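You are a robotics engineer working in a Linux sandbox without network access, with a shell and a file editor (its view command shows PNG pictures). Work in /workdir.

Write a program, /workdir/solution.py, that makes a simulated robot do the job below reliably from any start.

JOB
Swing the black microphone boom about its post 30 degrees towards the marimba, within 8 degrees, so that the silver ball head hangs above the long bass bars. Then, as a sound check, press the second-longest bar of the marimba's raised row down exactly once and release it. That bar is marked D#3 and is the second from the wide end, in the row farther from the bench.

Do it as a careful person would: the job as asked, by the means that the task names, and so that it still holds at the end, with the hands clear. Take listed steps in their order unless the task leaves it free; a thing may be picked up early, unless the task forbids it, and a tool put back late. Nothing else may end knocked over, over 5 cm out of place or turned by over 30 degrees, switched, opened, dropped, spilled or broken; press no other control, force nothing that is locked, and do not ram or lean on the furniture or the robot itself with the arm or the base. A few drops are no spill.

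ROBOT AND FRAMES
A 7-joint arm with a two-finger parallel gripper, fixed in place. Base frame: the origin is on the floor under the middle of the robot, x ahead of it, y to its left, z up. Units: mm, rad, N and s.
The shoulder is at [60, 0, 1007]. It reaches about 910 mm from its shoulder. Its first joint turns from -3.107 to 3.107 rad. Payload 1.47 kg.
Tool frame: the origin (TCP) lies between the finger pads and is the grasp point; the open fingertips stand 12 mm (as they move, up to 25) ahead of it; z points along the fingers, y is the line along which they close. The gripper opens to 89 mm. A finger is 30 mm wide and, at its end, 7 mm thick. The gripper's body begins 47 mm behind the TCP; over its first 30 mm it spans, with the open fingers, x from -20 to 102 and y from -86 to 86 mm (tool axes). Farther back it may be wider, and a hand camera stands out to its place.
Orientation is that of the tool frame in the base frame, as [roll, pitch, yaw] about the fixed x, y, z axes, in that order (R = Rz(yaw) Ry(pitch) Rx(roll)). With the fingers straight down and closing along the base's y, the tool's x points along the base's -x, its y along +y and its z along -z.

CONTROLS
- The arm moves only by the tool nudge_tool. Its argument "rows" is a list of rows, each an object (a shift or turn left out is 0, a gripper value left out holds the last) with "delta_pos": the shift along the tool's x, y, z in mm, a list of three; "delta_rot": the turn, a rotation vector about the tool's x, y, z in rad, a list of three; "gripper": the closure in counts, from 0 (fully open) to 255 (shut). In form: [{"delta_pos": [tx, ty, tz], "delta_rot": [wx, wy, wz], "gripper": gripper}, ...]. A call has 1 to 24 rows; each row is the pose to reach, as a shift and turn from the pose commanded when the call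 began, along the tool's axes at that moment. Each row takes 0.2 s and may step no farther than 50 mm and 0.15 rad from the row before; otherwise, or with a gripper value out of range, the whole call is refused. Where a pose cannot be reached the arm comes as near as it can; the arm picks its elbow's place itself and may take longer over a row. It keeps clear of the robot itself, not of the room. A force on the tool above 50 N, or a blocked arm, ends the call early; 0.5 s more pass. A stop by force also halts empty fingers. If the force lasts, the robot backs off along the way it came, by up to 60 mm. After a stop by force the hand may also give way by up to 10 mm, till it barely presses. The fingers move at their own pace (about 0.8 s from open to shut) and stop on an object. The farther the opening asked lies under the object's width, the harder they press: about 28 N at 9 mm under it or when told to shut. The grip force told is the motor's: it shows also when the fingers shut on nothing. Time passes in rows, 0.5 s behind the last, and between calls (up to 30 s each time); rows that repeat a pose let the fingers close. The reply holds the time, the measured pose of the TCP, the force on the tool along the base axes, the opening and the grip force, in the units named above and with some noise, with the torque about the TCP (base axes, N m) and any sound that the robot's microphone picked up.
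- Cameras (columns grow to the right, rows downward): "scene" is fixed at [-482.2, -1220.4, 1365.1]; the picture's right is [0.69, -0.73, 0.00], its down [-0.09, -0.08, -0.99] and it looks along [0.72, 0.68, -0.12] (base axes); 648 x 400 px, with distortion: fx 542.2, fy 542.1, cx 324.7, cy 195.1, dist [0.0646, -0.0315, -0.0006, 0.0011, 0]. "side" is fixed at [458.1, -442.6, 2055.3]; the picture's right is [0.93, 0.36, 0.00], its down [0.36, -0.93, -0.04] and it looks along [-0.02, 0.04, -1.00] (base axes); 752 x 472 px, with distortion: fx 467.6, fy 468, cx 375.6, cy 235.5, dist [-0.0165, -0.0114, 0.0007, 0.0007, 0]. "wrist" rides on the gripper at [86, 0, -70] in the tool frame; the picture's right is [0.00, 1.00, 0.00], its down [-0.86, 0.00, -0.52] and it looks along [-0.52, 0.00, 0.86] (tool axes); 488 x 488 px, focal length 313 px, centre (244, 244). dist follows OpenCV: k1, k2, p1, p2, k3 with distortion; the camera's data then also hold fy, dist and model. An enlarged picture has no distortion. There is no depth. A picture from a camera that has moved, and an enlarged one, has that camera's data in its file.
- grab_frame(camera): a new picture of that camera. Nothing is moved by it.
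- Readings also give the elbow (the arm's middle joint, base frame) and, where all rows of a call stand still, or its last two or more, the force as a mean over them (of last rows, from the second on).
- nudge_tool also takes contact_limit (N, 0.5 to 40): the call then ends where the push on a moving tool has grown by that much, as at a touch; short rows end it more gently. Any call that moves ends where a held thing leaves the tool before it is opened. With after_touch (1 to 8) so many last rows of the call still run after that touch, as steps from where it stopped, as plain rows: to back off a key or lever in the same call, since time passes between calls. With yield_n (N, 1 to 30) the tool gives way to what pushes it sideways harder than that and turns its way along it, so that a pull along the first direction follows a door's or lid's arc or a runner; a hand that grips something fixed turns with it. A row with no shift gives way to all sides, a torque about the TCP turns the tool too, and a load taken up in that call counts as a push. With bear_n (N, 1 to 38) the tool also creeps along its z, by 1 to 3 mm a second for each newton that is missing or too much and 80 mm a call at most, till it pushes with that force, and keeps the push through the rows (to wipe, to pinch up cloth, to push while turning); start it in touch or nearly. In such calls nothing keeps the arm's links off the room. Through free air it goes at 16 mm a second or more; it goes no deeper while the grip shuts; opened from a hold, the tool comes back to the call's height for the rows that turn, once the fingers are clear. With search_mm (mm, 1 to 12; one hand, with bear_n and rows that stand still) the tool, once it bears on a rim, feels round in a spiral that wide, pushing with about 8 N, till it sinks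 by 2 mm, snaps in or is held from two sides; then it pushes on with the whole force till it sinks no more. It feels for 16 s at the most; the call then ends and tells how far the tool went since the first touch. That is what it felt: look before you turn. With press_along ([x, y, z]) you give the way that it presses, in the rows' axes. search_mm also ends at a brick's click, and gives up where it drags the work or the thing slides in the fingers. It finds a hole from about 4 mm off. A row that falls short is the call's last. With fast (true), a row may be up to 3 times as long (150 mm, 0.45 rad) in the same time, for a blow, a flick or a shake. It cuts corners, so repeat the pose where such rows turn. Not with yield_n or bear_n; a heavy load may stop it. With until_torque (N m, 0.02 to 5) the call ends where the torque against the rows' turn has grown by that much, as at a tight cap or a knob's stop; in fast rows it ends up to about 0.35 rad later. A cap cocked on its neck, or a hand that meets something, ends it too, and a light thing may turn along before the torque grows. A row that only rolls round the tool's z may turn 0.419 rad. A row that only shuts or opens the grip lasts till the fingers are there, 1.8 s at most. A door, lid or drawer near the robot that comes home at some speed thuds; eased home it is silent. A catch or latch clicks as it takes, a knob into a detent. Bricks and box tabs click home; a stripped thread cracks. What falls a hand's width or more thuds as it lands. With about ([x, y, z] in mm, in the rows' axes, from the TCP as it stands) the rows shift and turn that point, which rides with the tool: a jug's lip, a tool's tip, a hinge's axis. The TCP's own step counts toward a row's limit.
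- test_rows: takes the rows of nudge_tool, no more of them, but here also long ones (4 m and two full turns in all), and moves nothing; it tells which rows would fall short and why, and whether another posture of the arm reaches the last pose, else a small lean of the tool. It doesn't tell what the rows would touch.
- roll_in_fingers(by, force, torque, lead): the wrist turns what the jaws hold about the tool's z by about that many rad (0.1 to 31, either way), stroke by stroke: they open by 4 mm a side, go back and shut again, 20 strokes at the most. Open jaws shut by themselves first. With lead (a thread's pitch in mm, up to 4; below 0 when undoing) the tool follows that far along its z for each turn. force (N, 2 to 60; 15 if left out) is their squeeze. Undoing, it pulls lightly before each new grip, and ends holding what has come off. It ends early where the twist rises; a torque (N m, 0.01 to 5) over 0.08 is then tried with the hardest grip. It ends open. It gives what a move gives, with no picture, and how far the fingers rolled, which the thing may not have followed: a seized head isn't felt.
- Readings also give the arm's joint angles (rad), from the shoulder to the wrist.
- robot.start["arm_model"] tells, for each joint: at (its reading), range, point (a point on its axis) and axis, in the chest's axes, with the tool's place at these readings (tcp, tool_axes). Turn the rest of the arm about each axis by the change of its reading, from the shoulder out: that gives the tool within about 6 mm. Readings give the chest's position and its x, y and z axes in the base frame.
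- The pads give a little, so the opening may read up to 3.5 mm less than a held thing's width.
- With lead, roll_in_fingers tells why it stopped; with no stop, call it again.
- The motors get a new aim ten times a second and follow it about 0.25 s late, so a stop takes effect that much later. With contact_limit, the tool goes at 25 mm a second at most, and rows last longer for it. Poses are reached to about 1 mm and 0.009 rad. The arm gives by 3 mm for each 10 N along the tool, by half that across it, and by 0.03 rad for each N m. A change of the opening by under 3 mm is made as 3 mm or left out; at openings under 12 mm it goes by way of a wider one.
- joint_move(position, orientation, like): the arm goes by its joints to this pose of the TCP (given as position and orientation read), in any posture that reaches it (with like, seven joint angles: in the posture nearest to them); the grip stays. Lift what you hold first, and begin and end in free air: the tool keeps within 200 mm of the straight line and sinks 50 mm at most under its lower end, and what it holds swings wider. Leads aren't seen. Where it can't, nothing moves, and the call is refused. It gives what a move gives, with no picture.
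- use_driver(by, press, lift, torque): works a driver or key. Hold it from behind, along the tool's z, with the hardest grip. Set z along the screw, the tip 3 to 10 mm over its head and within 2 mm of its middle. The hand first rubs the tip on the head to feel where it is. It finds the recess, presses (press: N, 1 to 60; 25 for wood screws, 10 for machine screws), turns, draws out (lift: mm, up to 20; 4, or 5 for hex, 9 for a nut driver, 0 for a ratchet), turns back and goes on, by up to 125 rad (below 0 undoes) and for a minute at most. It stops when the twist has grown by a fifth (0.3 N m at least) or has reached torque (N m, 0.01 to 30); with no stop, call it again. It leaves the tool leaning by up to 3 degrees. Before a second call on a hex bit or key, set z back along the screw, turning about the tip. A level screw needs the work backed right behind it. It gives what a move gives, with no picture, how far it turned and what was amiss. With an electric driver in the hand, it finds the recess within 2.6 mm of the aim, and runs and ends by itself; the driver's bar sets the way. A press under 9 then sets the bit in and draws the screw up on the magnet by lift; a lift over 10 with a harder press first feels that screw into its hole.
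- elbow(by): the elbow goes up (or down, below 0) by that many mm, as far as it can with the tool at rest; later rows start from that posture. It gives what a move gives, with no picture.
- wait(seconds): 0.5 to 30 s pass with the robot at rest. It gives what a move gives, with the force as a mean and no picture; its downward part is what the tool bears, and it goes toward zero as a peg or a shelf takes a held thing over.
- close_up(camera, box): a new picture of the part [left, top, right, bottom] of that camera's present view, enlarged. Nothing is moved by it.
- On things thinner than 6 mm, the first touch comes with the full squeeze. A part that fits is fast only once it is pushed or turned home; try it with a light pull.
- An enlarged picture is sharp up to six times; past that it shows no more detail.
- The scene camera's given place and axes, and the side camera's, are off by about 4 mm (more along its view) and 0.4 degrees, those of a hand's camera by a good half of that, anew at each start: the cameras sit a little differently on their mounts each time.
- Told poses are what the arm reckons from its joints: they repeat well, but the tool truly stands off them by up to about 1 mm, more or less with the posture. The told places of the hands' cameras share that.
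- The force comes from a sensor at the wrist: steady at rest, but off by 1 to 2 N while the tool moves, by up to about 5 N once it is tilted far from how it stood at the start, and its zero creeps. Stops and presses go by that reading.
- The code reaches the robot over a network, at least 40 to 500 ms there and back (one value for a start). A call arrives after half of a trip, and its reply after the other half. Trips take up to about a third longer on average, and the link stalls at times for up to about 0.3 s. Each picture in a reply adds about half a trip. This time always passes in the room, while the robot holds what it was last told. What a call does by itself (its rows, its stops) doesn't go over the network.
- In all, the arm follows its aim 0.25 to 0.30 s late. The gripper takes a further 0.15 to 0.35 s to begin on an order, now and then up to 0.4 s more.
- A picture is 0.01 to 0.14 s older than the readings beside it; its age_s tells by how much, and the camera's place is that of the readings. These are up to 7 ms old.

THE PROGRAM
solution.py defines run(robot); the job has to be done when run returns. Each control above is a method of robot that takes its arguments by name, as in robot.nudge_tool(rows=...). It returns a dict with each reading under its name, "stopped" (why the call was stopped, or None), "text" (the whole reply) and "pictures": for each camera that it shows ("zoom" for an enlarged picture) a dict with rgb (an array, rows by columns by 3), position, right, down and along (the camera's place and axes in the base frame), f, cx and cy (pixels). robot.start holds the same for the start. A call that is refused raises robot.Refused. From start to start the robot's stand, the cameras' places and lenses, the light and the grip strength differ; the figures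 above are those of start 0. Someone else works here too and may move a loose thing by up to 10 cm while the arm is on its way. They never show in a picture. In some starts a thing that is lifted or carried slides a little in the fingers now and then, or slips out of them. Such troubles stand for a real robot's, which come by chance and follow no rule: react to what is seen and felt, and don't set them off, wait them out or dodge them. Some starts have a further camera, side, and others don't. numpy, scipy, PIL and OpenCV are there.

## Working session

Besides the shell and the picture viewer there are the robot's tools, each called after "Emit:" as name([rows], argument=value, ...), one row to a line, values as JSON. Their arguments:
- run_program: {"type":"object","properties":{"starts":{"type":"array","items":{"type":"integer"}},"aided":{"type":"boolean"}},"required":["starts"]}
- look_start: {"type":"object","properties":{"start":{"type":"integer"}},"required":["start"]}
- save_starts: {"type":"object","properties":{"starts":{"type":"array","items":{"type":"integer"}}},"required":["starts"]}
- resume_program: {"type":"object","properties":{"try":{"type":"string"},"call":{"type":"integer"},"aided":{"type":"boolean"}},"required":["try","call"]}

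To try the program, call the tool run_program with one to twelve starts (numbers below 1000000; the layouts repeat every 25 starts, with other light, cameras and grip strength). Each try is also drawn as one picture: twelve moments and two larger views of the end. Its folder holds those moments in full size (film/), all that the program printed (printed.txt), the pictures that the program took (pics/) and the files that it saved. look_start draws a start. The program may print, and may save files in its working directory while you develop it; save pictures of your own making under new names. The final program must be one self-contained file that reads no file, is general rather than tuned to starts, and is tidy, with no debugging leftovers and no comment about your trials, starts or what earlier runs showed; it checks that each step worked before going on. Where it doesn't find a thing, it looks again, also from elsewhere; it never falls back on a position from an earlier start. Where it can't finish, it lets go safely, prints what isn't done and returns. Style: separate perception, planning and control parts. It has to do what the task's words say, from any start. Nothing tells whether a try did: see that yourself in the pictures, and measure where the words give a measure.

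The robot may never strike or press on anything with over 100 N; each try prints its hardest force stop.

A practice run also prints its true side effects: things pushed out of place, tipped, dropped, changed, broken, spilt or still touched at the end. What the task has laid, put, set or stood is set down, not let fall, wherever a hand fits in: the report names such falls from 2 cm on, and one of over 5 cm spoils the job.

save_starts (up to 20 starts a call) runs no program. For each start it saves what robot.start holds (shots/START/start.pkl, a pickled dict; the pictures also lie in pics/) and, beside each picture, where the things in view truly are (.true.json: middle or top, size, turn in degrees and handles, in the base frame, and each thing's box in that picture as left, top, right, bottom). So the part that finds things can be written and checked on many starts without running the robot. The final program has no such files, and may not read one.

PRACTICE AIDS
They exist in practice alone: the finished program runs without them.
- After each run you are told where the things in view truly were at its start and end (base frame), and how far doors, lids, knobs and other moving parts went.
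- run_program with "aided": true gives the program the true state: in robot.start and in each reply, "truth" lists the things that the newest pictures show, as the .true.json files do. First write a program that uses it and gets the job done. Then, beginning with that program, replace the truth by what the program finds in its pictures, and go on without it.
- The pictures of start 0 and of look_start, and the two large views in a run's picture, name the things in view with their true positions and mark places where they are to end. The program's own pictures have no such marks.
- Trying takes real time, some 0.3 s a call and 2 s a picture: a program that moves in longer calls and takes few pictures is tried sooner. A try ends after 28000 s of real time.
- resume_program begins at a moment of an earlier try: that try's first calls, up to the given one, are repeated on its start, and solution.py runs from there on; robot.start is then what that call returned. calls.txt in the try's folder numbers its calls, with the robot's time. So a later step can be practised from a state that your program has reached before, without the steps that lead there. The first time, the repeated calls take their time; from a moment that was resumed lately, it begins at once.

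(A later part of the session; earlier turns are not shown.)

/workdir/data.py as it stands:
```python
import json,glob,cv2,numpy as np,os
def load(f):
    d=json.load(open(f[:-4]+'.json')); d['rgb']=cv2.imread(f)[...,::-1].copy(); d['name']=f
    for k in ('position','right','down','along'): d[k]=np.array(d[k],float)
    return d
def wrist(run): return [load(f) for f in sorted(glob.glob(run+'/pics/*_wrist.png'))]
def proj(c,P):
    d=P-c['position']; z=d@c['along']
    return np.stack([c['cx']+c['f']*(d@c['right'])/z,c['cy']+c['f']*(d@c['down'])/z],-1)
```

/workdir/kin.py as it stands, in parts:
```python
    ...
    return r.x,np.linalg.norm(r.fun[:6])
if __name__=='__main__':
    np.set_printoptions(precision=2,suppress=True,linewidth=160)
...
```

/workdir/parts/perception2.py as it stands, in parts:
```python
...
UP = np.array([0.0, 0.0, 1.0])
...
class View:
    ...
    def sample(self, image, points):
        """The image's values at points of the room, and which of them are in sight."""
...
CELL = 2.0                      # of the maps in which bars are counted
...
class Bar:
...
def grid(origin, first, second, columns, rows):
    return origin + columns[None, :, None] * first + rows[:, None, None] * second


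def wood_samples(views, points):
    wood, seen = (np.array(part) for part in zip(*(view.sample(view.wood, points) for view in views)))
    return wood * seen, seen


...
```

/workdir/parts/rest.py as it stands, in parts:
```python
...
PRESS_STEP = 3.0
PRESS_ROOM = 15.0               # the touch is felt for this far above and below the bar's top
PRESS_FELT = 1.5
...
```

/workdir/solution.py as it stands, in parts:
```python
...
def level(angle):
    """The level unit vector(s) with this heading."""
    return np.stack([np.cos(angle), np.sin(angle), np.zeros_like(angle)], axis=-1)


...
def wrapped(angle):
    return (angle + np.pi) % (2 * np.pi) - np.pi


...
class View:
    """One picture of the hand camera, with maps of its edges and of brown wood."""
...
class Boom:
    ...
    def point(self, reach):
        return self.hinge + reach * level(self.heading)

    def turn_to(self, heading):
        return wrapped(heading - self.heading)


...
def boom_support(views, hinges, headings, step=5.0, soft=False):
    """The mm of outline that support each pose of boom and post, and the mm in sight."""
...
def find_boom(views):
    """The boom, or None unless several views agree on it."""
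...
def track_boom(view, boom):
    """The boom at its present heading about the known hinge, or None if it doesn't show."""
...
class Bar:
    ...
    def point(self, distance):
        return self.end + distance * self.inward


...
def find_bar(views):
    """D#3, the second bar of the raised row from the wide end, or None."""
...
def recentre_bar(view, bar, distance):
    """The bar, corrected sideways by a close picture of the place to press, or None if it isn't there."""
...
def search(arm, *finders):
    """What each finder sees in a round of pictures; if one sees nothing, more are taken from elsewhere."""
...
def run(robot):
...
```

```bash
cd /workdir && sed -i 's/^PRESS_ROOM = 15.0 /PRESS_ROOM = 24.0 /' parts/rest.py && cat parts/perception2.py parts/rest.py > solution.py && grep -n PRESS_ROOM solution.py
```

```text
622:PRESS_ROOM = 24.0               # the touch is felt for this far above and below the bar's top
708:    high, low, ready, deepest = (touch.shifted(height * UP) for height in (150, 50, PRESS_ROOM, -PRESS_ROOM))
```

Emit:
run_program(starts=[300,310,302,306,308])

```text
start 300: the program ran to its end; ended at 96 s after 64 calls; force stops 0; side effects: none; picture: runs/009_start300/film.png
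truly, at the start (base frame, mm): microphone boom middle [282.0, -778.0, 1115.0], turned to 25.0 degrees (shut 0.0, open 100.0); bass d sharp bar middle [725.0, -146.0, 862.0], slid to -0.0 (shut 0.0, open 5.0); boom clutch middle [357.0, -358.0, 1116.0], turned to 0.0 degrees (shut 0.0, open 90.0); boom extension middle [370.0, -281.0, 1116.0], slid to -0.0 (shut 0.0, open 200.0); ball-head microphone middle [361.0, -110.0, 1095.0], turned to 40.0 degrees (shut 0.0, open 70.0)
truly, at the end (base frame, mm): microphone boom middle [317.0, -795.0, 1115.0], turned to 55.2 degrees (shut 0.0, open 100.0); bass d sharp bar middle [725.0, -146.0, 862.0], slid to -0.0 (shut 0.0, open 5.0); boom clutch middle [593.0, -469.0, 1116.0], turned to 0.0 degrees (shut 0.0, open 90.0); boom extension middle [643.0, -409.0, 1116.0], slid to 0.0 (shut 0.0, open 200.0)
truly, parts that move: microphone boom turns from 0 (shut) to 100 (open) degrees: 25 at the start, 25 to 55.2 on the way, 55.2 at the end; bass d sharp bar slides from 0 (shut) to 5 (open) mm: -0 at the start, -0 to 5 on the way, -0 at the end; boom clutch turns from 0 (shut) to 90 (open) degrees: 0 at the start, 0 to 0 on the way, 0 at the end; boom extension slides from 0 (shut) to 200 (open) mm: -0 at the start, -0 to -0 on the way, 0 at the end; ball-head microphone turns from 0 (shut) to 70 (open) degrees: 40 at the start, 40 to 40 on the way, 40 at the end; microphone wing nut turns from 0 (shut) to 90 (open) degrees: -0 at the start, -0 to -0 on the way, -0 at the end; bass c bar slides from 0 (shut) to 5 (open) mm: 0 at the start, 0 to 0 on the way, 0 at the end; tuner power key slides from 0 (shut) to 2 (open) mm: -0 at the start, -0 to -0 on the way, -0 at the end
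Done: the boom is swung by 30.3 degrees and D#3 was pressed once.

start 310: the program ran to its end; ended at 99 s after 62 calls; force stops 0; side effects: none; picture: runs/009_start310/film.png
truly, at the start (base frame, mm): microphone boom middle [821.0, -421.0, 1115.0], turned to 25.0 degrees (shut 0.0, open 100.0); bass d sharp bar middle [687.0, 339.0, 862.0], slid to -0.0 (shut 0.0, open 5.0); boom extension middle [531.0, -8.0, 1116.0], slid to -0.0 (shut 0.0, open 200.0); ball-head microphone middle [403.0, 107.0, 1095.0], turned to 40.0 degrees (shut 0.0, open 70.0); boom clutch middle [576.0, -71.0, 1116.0], turned to 0.0 degrees (shut 0.0, open 90.0); microphone wing nut middle [468.0, 122.0, 1116.0], turned to -0.0 degrees (shut 0.0, open 90.0)
truly, at the end (base frame, mm): microphone boom middle [857.0, -408.0, 1115.0], turned to 55.8 degrees (shut 0.0, open 100.0); bass d sharp bar middle [687.0, 339.0, 862.0], slid to -0.0 (shut 0.0, open 5.0); boom clutch middle [826.0, 18.0, 1116.0], turned to 0.0 degrees (shut 0.0, open 90.0)
truly, parts that move: microphone boom turns from 0 (shut) to 100 (open) degrees: 25 at the start, 25 to 55.8 on the way, 55.8 at the end; bass d sharp bar slides from 0 (shut) to 5 (open) mm: -0 at the start, -0 to 5 on the way, -0 at the end; boom extension slides from 0 (shut) to 200 (open) mm: -0 at the start, -0 to -0 on the way, 0 at the end; ball-head microphone turns from 0 (shut) to 70 (open) degrees: 40 at the start, 40 to 40 on the way, 40 at the end; boom clutch turns from 0 (shut) to 90 (open) degrees: 0 at the start, 0 to 0 on the way, 0 at the end; microphone wing nut turns from 0 (shut) to 90 (open) degrees: -0 at the start, -0 to -0 on the way, -0 at the end; bass c bar slides from 0 (shut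) to 5 (open) mm: 0 at the start, 0 to 0 on the way, 0 at the end; tuner power key slides from 0 (shut) to 2 (open) mm: -0 at the start, -0 to -0 on the way, -0 at the end
Done: the boom is swung by 30.6 degrees and D#3 was pressed once.

start 302: the program ran to its end; ended at 100 s after 64 calls; force stops 0; side effects: none; picture: runs/009_start302/film.png
truly, at the start (base frame, mm): microphone boom middle [232.0, -778.0, 1115.0], turned to 25.0 degrees (shut 0.0, open 100.0); bass d sharp bar middle [675.0, -146.0, 862.0], slid to -0.0 (shut 0.0, open 5.0); boom extension middle [320.0, -281.0, 1116.0], slid to -0.0 (shut 0.0, open 200.0); boom clutch middle [307.0, -358.0, 1116.0], turned to 0.0 degrees (shut 0.0, open 90.0); microphone wing nut middle [367.0, -145.0, 1116.0], turned to -0.0 degrees (shut 0.0, open 90.0); ball-head microphone middle [311.0, -110.0, 1095.0], turned to 40.0 degrees (shut 0.0, open 70.0)
truly, at the end (base frame, mm): microphone boom middle [267.0, -794.0, 1115.0], turned to 55.2 degrees (shut 0.0, open 100.0); bass d sharp bar middle [675.0, -146.0, 862.0], slid to -0.0 (shut 0.0, open 5.0); boom clutch middle [542.0, -468.0, 1116.0], turned to 0.0 degrees (shut 0.0, open 90.0); boom extension middle [593.0, -409.0, 1116.0], slid to 0.0 (shut 0.0, open 200.0)
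truly, parts that move: microphone boom turns from 0 (shut) to 100 (open) degrees: 25 at the start, 25 to 55.2 on the way, 55.2 at the end; bass d sharp bar slides from 0 (shut) to 5 (open) mm: -0 at the start, -0 to 5 on the way, -0 at the end; boom extension slides from 0 (shut) to 200 (open) mm: -0 at the start, -0 to -0 on the way, 0 at the end; boom clutch turns from 0 (shut) to 90 (open) degrees: 0 at the start, 0 to 0 on the way, 0 at the end; microphone wing nut turns from 0 (shut) to 90 (open) degrees: -0 at the start, -0 to -0 on the way, 0 at the end; ball-head microphone turns from 0 (shut) to 70 (open) degrees: 40 at the start, 40 to 40 on the way, 40 at the end; bass c bar slides from 0 (shut) to 5 (open) mm: 0 at the start, 0 to 0 on the way, 0 at the end; tuner power key slides from 0 (shut) to 2 (open) mm: -0 at the start, -0 to -0 on the way, -0 at the end
Done: the boom is swung by 30.2 degrees and D#3 was pressed once.

start 306: the program ran to its end; ended at 99 s after 61 calls; force stops 0; side effects: none; picture: runs/009_start306/film.png
truly, at the start (base frame, mm): microphone boom middle [332.0, -828.0, 1115.0], turned to 25.0 degrees (shut 0.0, open 100.0); bass d sharp bar middle [775.0, -196.0, 862.0], slid to -0.0 (shut 0.0, open 5.0)
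truly, at the end (base frame, mm): microphone boom middle [367.0, -844.0, 1115.0], turned to 55.0 degrees (shut 0.0, open 100.0); bass d sharp bar middle [775.0, -196.0, 862.0], slid to -0.0 (shut 0.0, open 5.0)
truly, parts that move: microphone boom turns from 0 (shut) to 100 (open) degrees: 25 at the start, 24.8 to 55 on the way, 55 at the end; bass d sharp bar slides from 0 (shut) to 5 (open) mm: -0 at the start, -0 to 5 on the way, -0 at the end; boom clutch turns from 0 (shut) to 90 (open) degrees: 0 at the start, 0 to 0 on the way, 0 at the end; boom extension slides from 0 (shut) to 200 (open) mm: -0 at the start, -0 to -0 on the way, 0 at the end; microphone wing nut turns from 0 (shut) to 90 (open) degrees: -0 at the start, -0 to -0 on the way, -0 at the end; ball-head microphone turns from 0 (shut) to 70 (open) degrees: 40 at the start, 40 to 40 on the way, 40 at the end; bass c bar slides from 0 (shut) to 5 (open) mm: 0 at the start, 0 to 0 on the way, 0 at the end; tuner power key slides from 0 (shut) to 2 (open) mm: -0 at the start, -0 to -0 on the way, -0 at the end
Done: the boom is swung by 30.0 degrees and D#3 was pressed once.

start 308: the program ran to its end; ended at 97 s after 63 calls; force stops 0; side effects: none; picture: runs/009_start308/film.png
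truly, at the start (base frame, mm): microphone boom middle [283.0, -828.0, 1115.0], turned to 25.0 degrees (shut 0.0, open 100.0); bass d sharp bar middle [725.0, -196.0, 862.0], slid to -0.0 (shut 0.0, open 5.0); boom extension middle [370.0, -331.0, 1116.0], slid to -0.0 (shut 0.0, open 200.0); boom clutch middle [357.0, -408.0, 1116.0], turned to 0.0 degrees (shut 0.0, open 90.0); ball-head microphone middle [361.0, -160.0, 1095.0], turned to 40.0 degrees (shut 0.0, open 70.0); microphone wing nut middle [417.0, -195.0, 1116.0], turned to -0.0 degrees (shut 0.0, open 90.0)
truly, at the end (base frame, mm): microphone boom middle [317.0, -844.0, 1115.0], turned to 55.2 degrees (shut 0.0, open 100.0); bass d sharp bar middle [725.0, -196.0, 862.0], slid to -0.0 (shut 0.0, open 5.0); boom clutch middle [593.0, -518.0, 1116.0], turned to 0.0 degrees (shut 0.0, open 90.0); boom extension middle [643.0, -459.0, 1116.0], slid to 0.0 (shut 0.0, open 200.0)
truly, parts that move: microphone boom turns from 0 (shut) to 100 (open) degrees: 25 at the start, 24.8 to 55.3 on the way, 55.2 at the end; bass d sharp bar slides from 0 (shut) to 5 (open) mm: -0 at the start, -0 to 5 on the way, -0 at the end; boom extension slides from 0 (shut) to 200 (open) mm: -0 at the start, -0 to -0 on the way, 0 at the end; boom clutch turns from 0 (shut) to 90 (open) degrees: 0 at the start, 0 to 0 on the way, 0 at the end; ball-head microphone turns from 0 (shut) to 70 (open) degrees: 40 at the start, 40 to 40 on the way, 40 at the end; microphone wing nut turns from 0 (shut) to 90 (open) degrees: -0 at the start, -0 to -0 on the way, -0 at the end; bass c bar slides from 0 (shut) to 5 (open) mm: 0 at the start, 0 to 0 on the way, 0 at the end; tuner power key slides from 0 (shut) to 2 (open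) mm: -0 at the start, -0 to -0 on the way, -0 at the end
Done: the boom is swung by 30.2 degrees and D#3 was pressed once.
```

View /workdir/runs/009_start310/film.png

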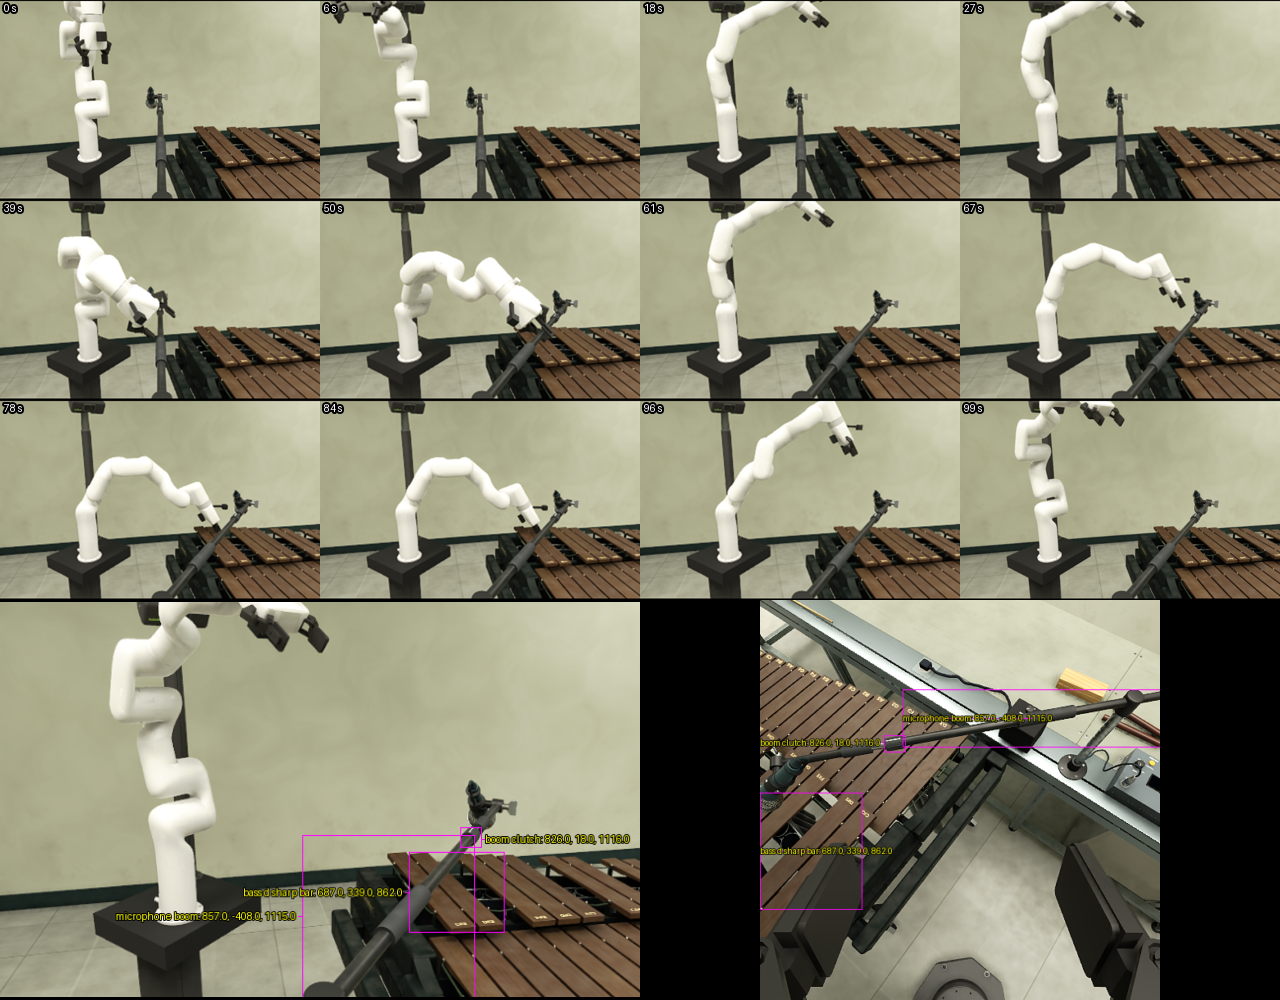

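```bash
cd /workdir && cut -c1-150 runs/009_start310/calls.txt; ls runs/009_start310/film runs/009_start310/pics
```

```text
1 0.8 s nudge_tool
2 1.9 s nudge_tool
3 5.7 s joint_move
4 7.2 s joint_move
5 7.3 s grab_frame
6 9.5 s joint_move
7 9.7 s grab_frame
8 12.2 s joint_move
9 12.4 s grab_frame
10 13.9 s joint_move
11 14.1 s grab_frame
12 15.8 s joint_move
13 16.0 s grab_frame
14 18.4 s joint_move
15 18.6 s grab_frame
16 20.0 s joint_move
17 20.2 s grab_frame
18 26.7 s joint_move
19 29.0 s joint_move
20 30.9 s joint_move
21 31.1 s test_rows
22 31.3 s grab_frame
23 33.9 s nudge_tool
24 39.4 s nudge_tool
25 41.5 s nudge_tool
26 50.0 s nudge_tool
27 52.8 s nudge_tool
28 54.5 s nudge_tool
29 56.2 s nudge_tool
30 58.5 s joint_move
31 58.6 s grab_frame
32 61.4 s joint_move
33 65.1 s nudge_tool
34 65.3 s grab_frame
35 65.6 s test_rows
36 67.4 s nudge_tool
37 69.1 s nudge_tool
38 71.2 s nudge_tool
39 72.9 s nudge_tool
40 73.8 s nudge_tool
41 74.7 s nudge_tool
42 75.6 s nudge_tool
43 76.5 s nudge_tool
44 77.4 s nudge_tool
45 78.3 s nudge_tool
46 79.2 s nudge_tool
47 80.1 s nudge_tool
48 81.0 s nudge_tool
49 81.9 s nudge_tool
50 82.8 s nudge_tool
51 83.7 s nudge_tool
52 84.6 s nudge_tool
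53 85.5 s nudge_tool
54 86.4 s nudge_tool
55 87.3 s nudge_tool
56 88.2 s nudge_tool
57 89.7 s nudge_tool
58 91.4 s nudge_tool
59 93.7 s nudge_tool
60 96.2 s nudge_tool
61 98.3 s joint_move
62 98.5 s grab_frame
runs/009_start310/film:
00_0s.png
01_6s.png
02_18s.png
03_27s.png
04_39s.png
05_50s.png
06_61s.png
07_67s.png
08_78s.png
09_84s.png
10_96s.png
11_99s.png

runs/009_start310/pics:
000_scene.json
000_scene.png
000_side.json
000_side.png
000_wrist.json
000_wrist.png
006_wrist.json
006_wrist.png
008_wrist.json
008_wrist.png
011_wrist.json
011_wrist.png
013_wrist.json
013_wrist.png
015_wrist.json
015_wrist.png
018_wrist.json
018_wrist.png
020_wrist.json
020_wrist.png
026_wrist.json
026_wrist.png
039_wrist.json
039_wrist.png
043_wrist.json
043_wrist.png
077_wrist.json
077_wrist.png
```

```bash
cd /workdir && cat > evalp.py <<'EOF'
import sys,time,re,itertools,numpy as np
from multiprocessing import Pool
from solution import *
from data import wrist
np.set_printoptions(precision=1,suppress=True,linewidth=200)
ST={}
for names,v in [((0,3,9,18),((270,-850),80,(725,-146))),((1,4,7,10,13,16,19,21,23),((863,-481),125,(687,339))),((2,5,11,14),((220,-850),80,(675,-146))),((6,12,15),((320,-900),80,(775,-196))),((8,17,20,22,24),((270,-900),80,(725,-196)))]:
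    for n in names: ST[n]=v
def truth(run):
    piv,th,c=ST[int(re.search(r'start(\d+)',run).group(1))%25]
    return np.r_[piv,1116.],np.radians(th),np.r_[c,866.]
def boom_err(b,run,V,turn=0):
    if b is None: return 'NONE'
    piv,th,c=truth(run); th-=np.radians(turn); e=b.hinge-piv
    each=np.array([boom_support([v],b.hinge,b.heading)[:,0] for v in V]); s,n=each.sum(0)
    return '%s %.2fdeg sup %d r %.2f n>100 %d'%(np.array([e@level(th),e@level(th+np.pi/2),e[2]]),np.degrees(wrapped(b.heading-th)),s,s/n,(each[:,0]>100).sum())
def bar_err(b,run):
    if b is None: return 'NONE'
    piv,th,c=truth(run); v=level(th+np.radians(10)); u=level(th-np.radians(80)); e=b.point(200)-c
    return '%s L%d p%.1f'%(np.array([e@u,e@v,e[2]]),b.length,b.pitch)
def full(run):
    V=[View(p) for p in wrist(run)]; S=V[1:8]
    b=find_boom(S); bar=find_bar(S); out=f'{run[5:]:14s} boom {boom_err(b,run,S)} | bar {bar_err(bar,run)}'
    if b and bar and len(V)==12:
        for i,turn in ((8,0),(9,30),(11,30)):
            t=track_boom(V[i],replace(b,heading=b.heading-np.radians(turn)))
            if t: s,n=boom_support([V[i]],t.hinge,t.heading,soft=True)[:,0]; out+=' | %.1f s%d r%.2f'%(np.degrees(b.turn_to(t.heading)),s,s/n)
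            else: out+=' | NONE'
        out+=' | rec '+bar_err(recentre_bar(V[10],bar,100),run)[:6]
    return out
def subsets(run):
    V=[View(p) for p in wrist(run)][1:8]; out=[run]
    for idx in ([0],[6],[0,1],[5,6],[0,1,2],[4,5,6],[2,3],[3,4],[0,2,4,6],[1,3,5]):
        S=[V[i] for i in idx]; out.append(f'   {str(idx):14s} boom {boom_err(find_boom(S),run,S)} | bar {bar_err(find_bar(S),run)}')
    return '\n'.join(out)
if __name__=='__main__':
    with Pool(4) as p:
        for o in p.imap(globals()[sys.argv[1]],sys.argv[2:]): print(o)
EOF
nproc; OMP_NUM_THREADS=1 python evalp.py full runs/009_*; OMP_NUM_THREADS=1 python evalp.py subsets runs/009_start300 runs/009_start310 runs/009_start306
```

```text
2
009_start300   boom [-0.4 -1.4 -0.5] -0.04deg sup 589 r 0.40 n>100 3 | bar [ 0.9  3.5 -1. ] L378 p59.0 | 0.1 s135 r0.30 | -30.3 s289 r0.32 | -30.3 s280 r0.32 | rec [ 0.4 
009_start302   boom [ 2.2 -0.6  1.1] 0.01deg sup 528 r 0.42 n>100 2 | bar [-2.4  6.1  1. ] L380 p59.0 | 0.1 s163 r0.36 | -30.2 s313 r0.35 | -30.2 s320 r0.36 | rec [-2.4 
009_start306   boom [-6.6 -1.5 -5.4] -0.12deg sup 628 r 0.34 n>100 2 | bar [ 4.6  1.6 -6. ] L382 p60.0 | -0.0 s145 r0.32 | -30.0 s284 r0.31 | -30.0 s283 r0.31 | rec [ 0.1 
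009_start308   boom [-4.3  1.5 -0.6] -0.13deg sup 488 r 0.32 n>100 2 | bar [-0.2  1.4 -3. ] L380 p59.0 | 0.3 s139 r0.31 | -30.3 s267 r0.29 | -30.2 s262 r0.29 | rec [ 0.8 
009_start310   boom [-1.7 -3.   3.2] -0.00deg sup 703 r 0.38 n>100 3 | bar [ 3.4  8.1 -2. ] L380 p59.0 | 0.4 s126 r0.28 | -30.6 s293 r0.32 | -30.6 s303 r0.33 | rec [ 0.9 
runs/009_start300
   [0]            boom NONE | bar NONE
   [6]            boom NONE | bar NONE
   [0, 1]         boom [-1.2 -1.3 -0.3] -0.06deg sup 489 r 0.37 n>100 2 | bar NONE
   [5, 6]         boom NONE | bar NONE
   [0, 1, 2]      boom [-0.4 -1.4 -0.5] -0.04deg sup 589 r 0.40 n>100 3 | bar [ -3.9 -45.4  10. ] L334 p58.0
   [4, 5, 6]      boom NONE | bar NONE
   [2, 3]         boom NONE | bar [1.  2.7 1. ] L370 p59.0
   [3, 4]         boom NONE | bar [1.8 4.6 0. ] L366 p60.0
   [0, 2, 4, 6]   boom NONE | bar [ 1.9  3.7 -2. ] L374 p59.0
   [1, 3, 5]      boom NONE | bar [-0.6  4.2  0. ] L384 p59.0
runs/009_start310
   [0]            boom NONE | bar NONE
   [6]            boom NONE | bar NONE
   [0, 1]         boom NONE | bar NONE
   [5, 6]         boom NONE | bar [  4.5   6.5 -11. ] L368 p61.0
   [0, 1, 2]      boom [-1.4 -2.8  4. ] 0.21deg sup 559 r 0.41 n>100 2 | bar NONE
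   [4, 5, 6]      boom NONE | bar [ 3.6  8.1 -4. ] L372 p59.0
   [2, 3]         boom [ 1.1 -2.7  3.4] -0.05deg sup 455 r 0.37 n>100 2 | bar NONE
   [3, 4]         boom NONE | bar [-4.4  2.8 17. ] L380 p58.0
   [0, 2, 4, 6]   boom NONE | bar [ 6.5  7.7 -8. ] L376 p60.0
   [1, 3, 5]      boom [-1.4 -2.6  4.2] -0.07deg sup 371 r 0.37 n>100 2 | bar [-1.5  8.9 16. ] L384 p58.0
runs/009_start306
   [0]            boom NONE | bar NONE
   [6]            boom NONE | bar NONE
   [0, 1]         boom [-7.  -1.3 -4.7] -0.10deg sup 540 r 0.33 n>100 2 | bar NONE
   [5, 6]         boom NONE | bar NONE
   [0, 1, 2]      boom [-6.6 -1.5 -5.4] -0.12deg sup 628 r 0.34 n>100 2 | bar [ 14.1   7.  -27. ] L390 p61.0
   [4, 5, 6]      boom NONE | bar NONE
   [2, 3]         boom NONE | bar [ 4.   1.4 -5. ] L372 p60.0
   [3, 4]         boom NONE | bar [ 1.6  2.1 -2. ] L364 p59.0
   [0, 2, 4, 6]   boom NONE | bar [ 5.3  1.7 -9. ] L376 p60.0
   [1, 3, 5]      boom NONE | bar [ 2.7  2.  -6. ] L386 p59.0
```

Emit:
run_program(starts=[103,109,113,116,221,226,237])

```text
start 103: the program ran to its end; ended at 111 s after 64 calls; force stops 0; side effects: none; picture: runs/010_start103/film.png
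truly, at the start (base frame, mm): microphone boom middle [282.0, -778.0, 1115.0], turned to 25.0 degrees (shut 0.0, open 100.0); bass d sharp bar middle [725.0, -146.0, 862.0], slid to -0.0 (shut 0.0, open 5.0); boom extension middle [370.0, -281.0, 1116.0], slid to -0.0 (shut 0.0, open 200.0); boom clutch middle [357.0, -358.0, 1116.0], turned to 0.0 degrees (shut 0.0, open 90.0); microphone wing nut middle [417.0, -145.0, 1116.0], turned to -0.0 degrees (shut 0.0, open 90.0); ball-head microphone middle [361.0, -110.0, 1095.0], turned to 40.0 degrees (shut 0.0, open 70.0)
truly, at the end (base frame, mm): microphone boom middle [316.0, -794.0, 1115.0], turned to 54.7 degrees (shut 0.0, open 100.0); bass d sharp bar middle [725.0, -146.0, 862.0], slid to -0.0 (shut 0.0, open 5.0); boom clutch middle [589.0, -466.0, 1116.0], turned to 0.0 degrees (shut 0.0, open 90.0); boom extension middle [639.0, -406.0, 1116.0], slid to 0.0 (shut 0.0, open 200.0)
truly, parts that move: microphone boom turns from 0 (shut) to 100 (open) degrees: 25 at the start, 25 to 54.7 on the way, 54.7 at the end; bass d sharp bar slides from 0 (shut) to 5 (open) mm: -0 at the start, -0 to 5 on the way, -0 at the end; boom extension slides from 0 (shut) to 200 (open) mm: -0 at the start, -0 to -0 on the way, 0 at the end; boom clutch turns from 0 (shut) to 90 (open) degrees: 0 at the start, 0 to 0 on the way, 0 at the end; microphone wing nut turns from 0 (shut) to 90 (open) degrees: -0 at the start, -0 to -0 on the way, -0 at the end; ball-head microphone turns from 0 (shut) to 70 (open) degrees: 40 at the start, 40 to 40 on the way, 40 at the end; bass c bar slides from 0 (shut) to 5 (open) mm: 0 at the start, 0 to 0 on the way, 0 at the end; tuner power key slides from 0 (shut) to 2 (open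) mm: -0 at the start, -0 to -0 on the way, -0 at the end
Done: the boom is swung by 29.9 degrees and D#3 was pressed once.

start 109: the program ran to its end; ended at 120 s after 64 calls; force stops 0; side effects: none; picture: runs/010_start109/film.png
truly, at the start (base frame, mm): microphone boom middle [282.0, -778.0, 1115.0], turned to 25.0 degrees (shut 0.0, open 100.0); bass d sharp bar middle [725.0, -146.0, 862.0], slid to -0.0 (shut 0.0, open 5.0); boom clutch middle [357.0, -358.0, 1116.0], turned to 0.0 degrees (shut 0.0, open 90.0); boom extension middle [370.0, -281.0, 1116.0], slid to -0.0 (shut 0.0, open 200.0); ball-head microphone middle [361.0, -110.0, 1095.0], turned to 40.0 degrees (shut 0.0, open 70.0); microphone wing nut middle [417.0, -145.0, 1116.0], turned to -0.0 degrees (shut 0.0, open 90.0)
truly, at the end (base frame, mm): microphone boom middle [316.0, -794.0, 1115.0], turned to 55.0 degrees (shut 0.0, open 100.0); bass d sharp bar middle [725.0, -146.0, 862.0], slid to -0.0 (shut 0.0, open 5.0); boom clutch middle [591.0, -467.0, 1116.0], turned to 0.0 degrees (shut 0.0, open 90.0); boom extension middle [641.0, -408.0, 1116.0], slid to 0.0 (shut 0.0, open 200.0)
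truly, parts that move: microphone boom turns from 0 (shut) to 100 (open) degrees: 25 at the start, 25 to 55 on the way, 55 at the end; bass d sharp bar slides from 0 (shut) to 5 (open) mm: -0 at the start, -0 to 5 on the way, -0 at the end; boom clutch turns from 0 (shut) to 90 (open) degrees: 0 at the start, 0 to 0 on the way, 0 at the end; boom extension slides from 0 (shut) to 200 (open) mm: -0 at the start, -0 to -0 on the way, 0 at the end; ball-head microphone turns from 0 (shut) to 70 (open) degrees: 40 at the start, 40 to 40 on the way, 40 at the end; microphone wing nut turns from 0 (shut) to 90 (open) degrees: -0 at the start, -0 to -0 on the way, -0 at the end; bass c bar slides from 0 (shut) to 5 (open) mm: 0 at the start, 0 to 0 on the way, 0 at the end; tuner power key slides from 0 (shut) to 2 (open) mm: -0 at the start, -0 to -0 on the way, -0 at the end
Done: the boom is swung by 30.0 degrees and D#3 was pressed once.

start 113: the program ran to its end; ended at 112 s after 62 calls; force stops 0; side effects: none; picture: runs/010_start113/film.png
truly, at the start (base frame, mm): microphone boom middle [821.0, -421.0, 1115.0], turned to 25.0 degrees (shut 0.0, open 100.0); bass d sharp bar middle [687.0, 339.0, 862.0], slid to -0.0 (shut 0.0, open 5.0); ball-head microphone middle [403.0, 107.0, 1095.0], turned to 40.0 degrees (shut 0.0, open 70.0); boom extension middle [531.0, -8.0, 1116.0], slid to -0.0 (shut 0.0, open 200.0); microphone wing nut middle [468.0, 122.0, 1116.0], turned to -0.0 degrees (shut 0.0, open 90.0); boom clutch middle [576.0, -71.0, 1116.0], turned to 0.0 degrees (shut 0.0, open 90.0)
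truly, at the end (base frame, mm): microphone boom middle [857.0, -408.0, 1115.0], turned to 55.4 degrees (shut 0.0, open 100.0); bass d sharp bar middle [687.0, 339.0, 862.0], slid to -0.0 (shut 0.0, open 5.0); boom clutch middle [822.0, 18.0, 1116.0], turned to 0.0 degrees (shut 0.0, open 90.0)
truly, parts that move: microphone boom turns from 0 (shut) to 100 (open) degrees: 25 at the start, 25 to 55.4 on the way, 55.4 at the end; bass d sharp bar slides from 0 (shut) to 5 (open) mm: -0 at the start, -0 to 5 on the way, -0 at the end; ball-head microphone turns from 0 (shut) to 70 (open) degrees: 40 at the start, 40 to 40 on the way, 40 at the end; boom extension slides from 0 (shut) to 200 (open) mm: -0 at the start, -0 to -0 on the way, 0 at the end; microphone wing nut turns from 0 (shut) to 90 (open) degrees: -0 at the start, -0 to -0 on the way, -0 at the end; boom clutch turns from 0 (shut) to 90 (open) degrees: 0 at the start, 0 to 0 on the way, 0 at the end; bass c bar slides from 0 (shut) to 5 (open) mm: 0 at the start, 0 to 0 on the way, 0 at the end; tuner power key slides from 0 (shut) to 2 (open) mm: -0 at the start, -0 to -0 on the way, -0 at the end
Done: the boom is swung by 30.2 degrees and D#3 was pressed once.

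start 116: the program ran to its end; ended at 106 s after 60 calls; force stops 0; side effects: none; picture: runs/010_start116/film.png
truly, at the start (base frame, mm): microphone boom middle [821.0, -421.0, 1115.0], turned to 25.0 degrees (shut 0.0, open 100.0); bass d sharp bar middle [687.0, 339.0, 862.0], slid to -0.0 (shut 0.0, open 5.0); boom extension middle [531.0, -8.0, 1116.0], slid to -0.0 (shut 0.0, open 200.0); ball-head microphone middle [403.0, 107.0, 1095.0], turned to 40.0 degrees (shut 0.0, open 70.0); boom clutch middle [576.0, -71.0, 1116.0], turned to 0.0 degrees (shut 0.0, open 90.0); microphone wing nut middle [468.0, 122.0, 1116.0], turned to -0.0 degrees (shut 0.0, open 90.0)
truly, at the end (base frame, mm): microphone boom middle [857.0, -408.0, 1115.0], turned to 55.5 degrees (shut 0.0, open 100.0); bass d sharp bar middle [687.0, 339.0, 862.0], slid to -0.0 (shut 0.0, open 5.0); boom clutch middle [823.0, 18.0, 1116.0], turned to 0.0 degrees (shut 0.0, open 90.0)
truly, parts that move: microphone boom turns from 0 (shut) to 100 (open) degrees: 25 at the start, 25 to 55.5 on the way, 55.5 at the end; bass d sharp bar slides from 0 (shut) to 5 (open) mm: -0 at the start, -0 to 5 on the way, -0 at the end; boom extension slides from 0 (shut) to 200 (open) mm: -0 at the start, -0 to -0 on the way, 0 at the end; ball-head microphone turns from 0 (shut) to 70 (open) degrees: 40 at the start, 40 to 40 on the way, 40 at the end; boom clutch turns from 0 (shut) to 90 (open) degrees: 0 at the start, 0 to 0 on the way, 0 at the end; microphone wing nut turns from 0 (shut) to 90 (open) degrees: -0 at the start, -0 to -0 on the way, -0 at the end; bass c bar slides from 0 (shut) to 5 (open) mm: 0 at the start, 0 to 0 on the way, 0 at the end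; tuner power key slides from 0 (shut) to 2 (open) mm: -0 at the start, -0 to -0 on the way, -0 at the end
Done: the boom is swung by 30.3 degrees and D#3 was pressed once.

start 221: the program ran to its end; ended at 99 s after 61 calls; force stops 0; side effects: none; picture: runs/010_start221/film.png
truly, at the start (base frame, mm): microphone boom middle [821.0, -421.0, 1115.0], turned to 25.0 degrees (shut 0.0, open 100.0); bass d sharp bar middle [687.0, 339.0, 862.0], slid to -0.0 (shut 0.0, open 5.0); boom extension middle [531.0, -8.0, 1116.0], slid to -0.0 (shut 0.0, open 200.0); ball-head microphone middle [403.0, 107.0, 1095.0], turned to 40.0 degrees (shut 0.0, open 70.0); boom clutch middle [576.0, -71.0, 1116.0], turned to 0.0 degrees (shut 0.0, open 90.0); microphone wing nut middle [468.0, 122.0, 1116.0], turned to -0.0 degrees (shut 0.0, open 90.0)
truly, at the end (base frame, mm): microphone boom middle [856.0, -408.0, 1115.0], turned to 54.8 degrees (shut 0.0, open 100.0); bass d sharp bar middle [687.0, 339.0, 862.0], slid to 0.0 (shut 0.0, open 5.0); boom clutch middle [817.0, 17.0, 1116.0], turned to 0.0 degrees (shut 0.0, open 90.0)
truly, parts that move: microphone boom turns from 0 (shut) to 100 (open) degrees: 25 at the start, 25 to 54.8 on the way, 54.8 at the end; bass d sharp bar slides from 0 (shut) to 5 (open) mm: -0 at the start, -0 to 5 on the way, 0 at the end; boom extension slides from 0 (shut) to 200 (open) mm: -0 at the start, -0 to -0 on the way, 0 at the end; ball-head microphone turns from 0 (shut) to 70 (open) degrees: 40 at the start, 40 to 40 on the way, 40 at the end; boom clutch turns from 0 (shut) to 90 (open) degrees: 0 at the start, 0 to 0 on the way, 0 at the end; microphone wing nut turns from 0 (shut)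 to 90 (open) degrees: -0 at the start, -0 to -0 on the way, -0 at the end; bass c bar slides from 0 (shut) to 5 (open) mm: 0 at the start, 0 to 0 on the way, 0 at the end; tuner power key slides from 0 (shut) to 2 (open) mm: -0 at the start, -0 to -0 on the way, -0 at the end
Done: the boom is swung by 29.9 degrees and D#3 was pressed once.

start 226: the program ran to its end; ended at 85 s after 53 calls; force stops 0; side effects: none; picture: runs/010_start226/film.png
truly, at the start (base frame, mm): microphone boom middle [821.0, -421.0, 1115.0], turned to 25.0 degrees (shut 0.0, open 100.0); bass d sharp bar middle [687.0, 339.0, 862.0], slid to -0.0 (shut 0.0, open 5.0); ball-head microphone middle [403.0, 106.0, 1095.0], turned to 40.0 degrees (shut 0.0, open 70.0); microphone wing nut middle [468.0, 122.0, 1116.0], turned to -0.0 degrees (shut 0.0, open 90.0); boom extension middle [531.0, -8.0, 1116.0], slid to -0.0 (shut 0.0, open 200.0); boom clutch middle [576.0, -71.0, 1116.0], turned to 0.0 degrees (shut 0.0, open 90.0)
truly, at the end (base frame, mm): microphone boom middle [856.0, -408.0, 1115.0], turned to 55.0 degrees (shut 0.0, open 100.0); bass d sharp bar middle [687.0, 339.0, 862.0], slid to -0.0 (shut 0.0, open 5.0); boom clutch middle [819.0, 17.0, 1116.0], turned to 0.0 degrees (shut 0.0, open 90.0)
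truly, parts that move: microphone boom turns from 0 (shut) to 100 (open) degrees: 25 at the start, 24.6 to 55.1 on the way, 55 at the end; bass d sharp bar slides from 0 (shut) to 5 (open) mm: -0 at the start, -0 to 5 on the way, -0 at the end; ball-head microphone turns from 0 (shut) to 70 (open) degrees: 40 at the start, 40 to 40 on the way, 40 at the end; microphone wing nut turns from 0 (shut) to 90 (open) degrees: -0 at the start, -0 to -0 on the way, -0 at the end; boom extension slides from 0 (shut) to 200 (open) mm: -0 at the start, -0 to -0 on the way, 0 at the end; boom clutch turns from 0 (shut) to 90 (open) degrees: 0 at the start, 0 to 0 on the way, 0 at the end; bass c bar slides from 0 (shut) to 5 (open) mm: 0 at the start, 0 to 0 on the way, 0 at the end; tuner power key slides from 0 (shut) to 2 (open) mm: -0 at the start, -0 to -0 on the way, -0 at the end
Done: the boom is swung by 30.0 degrees and D#3 was pressed once.

start 237: the program ran to its end; ended at 115 s after 60 calls; force stops 0; side effects: none; picture: runs/010_start237/film.png
truly, at the start (base frame, mm): microphone boom middle [332.0, -828.0, 1115.0], turned to 25.0 degrees (shut 0.0, open 100.0); bass d sharp bar middle [775.0, -196.0, 862.0], slid to -0.0 (shut 0.0, open 5.0); boom extension middle [420.0, -331.0, 1116.0], slid to -0.0 (shut 0.0, open 200.0); boom clutch middle [407.0, -408.0, 1116.0], turned to 0.0 degrees (shut 0.0, open 90.0); ball-head microphone middle [411.0, -160.0, 1095.0], turned to 40.0 degrees (shut 0.0, open 70.0); microphone wing nut middle [467.0, -195.0, 1116.0], turned to -0.0 degrees (shut 0.0, open 90.0)
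truly, at the end (base frame, mm): microphone boom middle [366.0, -844.0, 1115.0], turned to 54.1 degrees (shut 0.0, open 100.0); bass d sharp bar middle [775.0, -196.0, 862.0], slid to -0.0 (shut 0.0, open 5.0); boom clutch middle [635.0, -512.0, 1116.0], turned to 0.0 degrees (shut 0.0, open 90.0)
truly, parts that move: microphone boom turns from 0 (shut) to 100 (open) degrees: 25 at the start, 24.4 to 54.1 on the way, 54.1 at the end; bass d sharp bar slides from 0 (shut) to 5 (open) mm: -0 at the start, -0 to 5 on the way, -0 at the end; boom extension slides from 0 (shut) to 200 (open) mm: -0 at the start, -0 to -0 on the way, 0 at the end; boom clutch turns from 0 (shut) to 90 (open) degrees: 0 at the start, 0 to 0 on the way, 0 at the end; ball-head microphone turns from 0 (shut) to 70 (open) degrees: 40 at the start, 40 to 40 on the way, 40 at the end; microphone wing nut turns from 0 (shut) to 90 (open) degrees: -0 at the start, -0 to -0 on the way, -0 at the end; bass c bar slides from 0 (shut) to 5 (open) mm: 0 at the start, 0 to 0 on the way, 0 at the end; tuner power key slides from 0 (shut) to 2 (open) mm: -0 at the start, -0 to -0 on the way, -0 at the end
Done: the boom is swung by 29.3 degrees and D#3 was pressed once.
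```

```bash
cd /workdir && OMP_NUM_THREADS=1 python evalp.py full runs/010_*; sed -n 28,53p runs/010_start226/calls.txt | tr '\n' ';'; cat mp.py; python mp.py view/a.png 4 $(ls runs/010_start226/pics/*_wrist.png)
```

```text
010_start103   boom [ 3.9  0.4 -0.5] 0.08deg sup 505 r 0.34 n>100 2 | bar [-5.5  7.3  1. ] L384 p58.0 | -0.2 s115 r0.26 | -29.9 s240 r0.27 | -29.9 s233 r0.26 | rec [-4.  
010_start109   boom [-1.2  2.   0.4] -0.14deg sup 563 r 0.38 n>100 2 | bar [-1.5  3.2  1. ] L378 p60.0 | -0.0 s176 r0.39 | -30.0 s294 r0.33 | -30.0 s287 r0.32 | rec [-2.  
010_start113   boom [ 2.  -4.6  1. ] 0.24deg sup 730 r 0.39 n>100 3 | bar [-0.1  8.1  0. ] L380 p59.0 | -0.2 s154 r0.34 | -30.2 s281 r0.31 | -30.2 s272 r0.30 | rec [-2.6 
010_start116   boom [-5.7 -0.6 -1.4] -0.20deg sup 668 r 0.35 n>100 3 | bar [ 5.5  1.5 -6. ] L378 p60.0 | 0.3 s178 r0.40 | -30.3 s303 r0.33 | -30.3 s305 r0.33 | rec [ 2.5 
010_start221   boom [-3.3 -2.8 -4.6] 0.10deg sup 650 r 0.34 n>100 3 | bar [-1.1  3.9 -1. ] L374 p59.0 | -0.2 s157 r0.35 | -29.7 s270 r0.29 | -29.9 s273 r0.30 | rec [-1.1 
010_start226   boom [-9.  -2.5 -9. ] -0.09deg sup 694 r 0.36 n>100 3 | bar [  9.4  -0.9 -23. ] L382 p61.0 | -0.3 s167 r0.37 | -30.2 s295 r0.32 | -30.0 s291 r0.31 | rec [  1.9
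010_start237   boom [ 0.6  3.3 -6.9] -0.03deg sup 674 r 0.37 n>100 3 | bar [-4.1  2.9 -6. ] L378 p60.0 | -0.5 s170 r0.37 | -29.3 s256 r0.28 | -29.3 s250 r0.27 | rec [-5.1 
28 51.8 s nudge_tool;29 54.0 s joint_move;30 54.1 s grab_frame;31 56.9 s joint_move;32 60.5 s nudge_tool;33 60.7 s grab_frame;34 60.8 s test_rows;35 62.6 s nudge_tool;36 64.2 s nudge_tool;37 66.1 s nudge_tool;38 67.8 s nudge_tool;39 68.6 s nudge_tool;40 69.5 s nudge_tool;41 70.3 s nudge_tool;42 71.1 s nudge_tool;43 72.0 s nudge_tool;44 72.8 s nudge_tool;45 73.7 s nudge_tool;46 74.5 s nudge_tool;47 75.4 s nudge_tool;48 76.8 s nudge_tool;49 78.7 s nudge_tool;50 80.2 s nudge_tool;51 82.8 s nudge_tool;52 84.9 s joint_move;53 85.0 s grab_frame;import sys,glob,numpy as np,cv2,os
out=sys.argv[1]; cols=int(sys.argv[2]); fs=sys.argv[3:]
ims=[]
for f in fs:
    im=cv2.imread(f); cv2.putText(im,os.path.basename(f)[:-4],(5,20),0,0.6,(0,255,255),2); ims.append(im)
H=max(i.shape[0] for i in ims);W=max(i.shape[1] for i in ims)
R=-(-len(ims)//cols)
M=np.zeros((R*H,cols*W,3),np.uint8)
for k,i in enumerate(ims): M[k//cols*H:k//cols*H+i.shape[0],k%cols*W:k%cols*W+i.shape[1]]=i
cv2.imwrite(out,M)
```

```bash
cd /workdir && cat > hgt.py <<'EOF'
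import sys
from evalp import *
import matplotlib
EOF
python hgt.py; cat > hgt.py <<'EOF'
import sys
from evalp import *
rows=[]
for run in sys.argv[1:]:
    V=[View(p) for p in wrist(run)]; S=V[1:8]
    piv,th,c=truth(run); v=level(th+np.radians(10)); u=level(th-np.radians(80))
    bar=Bar(c+203*v,-v,u,380,60)
    pts=grid(bar.end, bar.treble, bar.inward,np.arange(-bar.pitch, 7 * bar.pitch, CELL), np.arange(-50, 0.7 * bar.length, CELL))
    def agreement(height):
        wood, seen = wood_samples(S, pts * [1, 1, 0] + height * UP)
        squares = (wood ** 2).sum(axis=0)
        return (wood.sum(axis=0) ** 2 - squares).sum() / (((seen.sum(axis=0) - 1) * squares).sum() + 1)
    print(run,np.array([100*agreement(866+h) for h in range(-40,41,5)]))
    big=grid(bar.end, bar.treble, bar.inward,np.arange(-150, 450, 2.), np.arange(-80, 450, 2.))
    ims=[]
    for w in S+[V[10]]:
        im,seen=w.sample(w.rgb,big); wd,_=w.sample(w.wood,big)
        if seen.mean()>0.15:
            im=np.ascontiguousarray(im*seen[...,None]); cv2.drawMarker(im,(75,90),(0,255,0),cv2.MARKER_CROSS,10)
            ims.append(np.vstack([im[...,::-1],np.dstack([wd*seen*255]*3).astype(np.uint8)]))
    rows.append(np.hstack(ims))
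W=max(r.shape[1] for r in rows)
cv2.imwrite('view/a.png',np.vstack([np.pad(r,((0,0),(0,W-r.shape[1]),(0,0))) for r in rows]))
EOF
python hgt.py runs/010_start226 runs/010_start113
```

```text
runs/010_start226 [97.1 97.7 98.2 98.5 98.6 98.4 98.  97.4 96.8 96.  95.1 94.  93.  92.1 91.1 90.1 89.1]
runs/010_start113 [93.9 94.5 95.2 95.8 96.5 97.1 97.6 98.  98.1 98.  97.6 97.1 96.5 95.6 94.7 93.7 92.7]Traceback (most recent call last):
  File "/workdir/hgt.py", line 3, in <module>
    import matplotlib
ModuleNotFoundError: No module named 'matplotlib'
```

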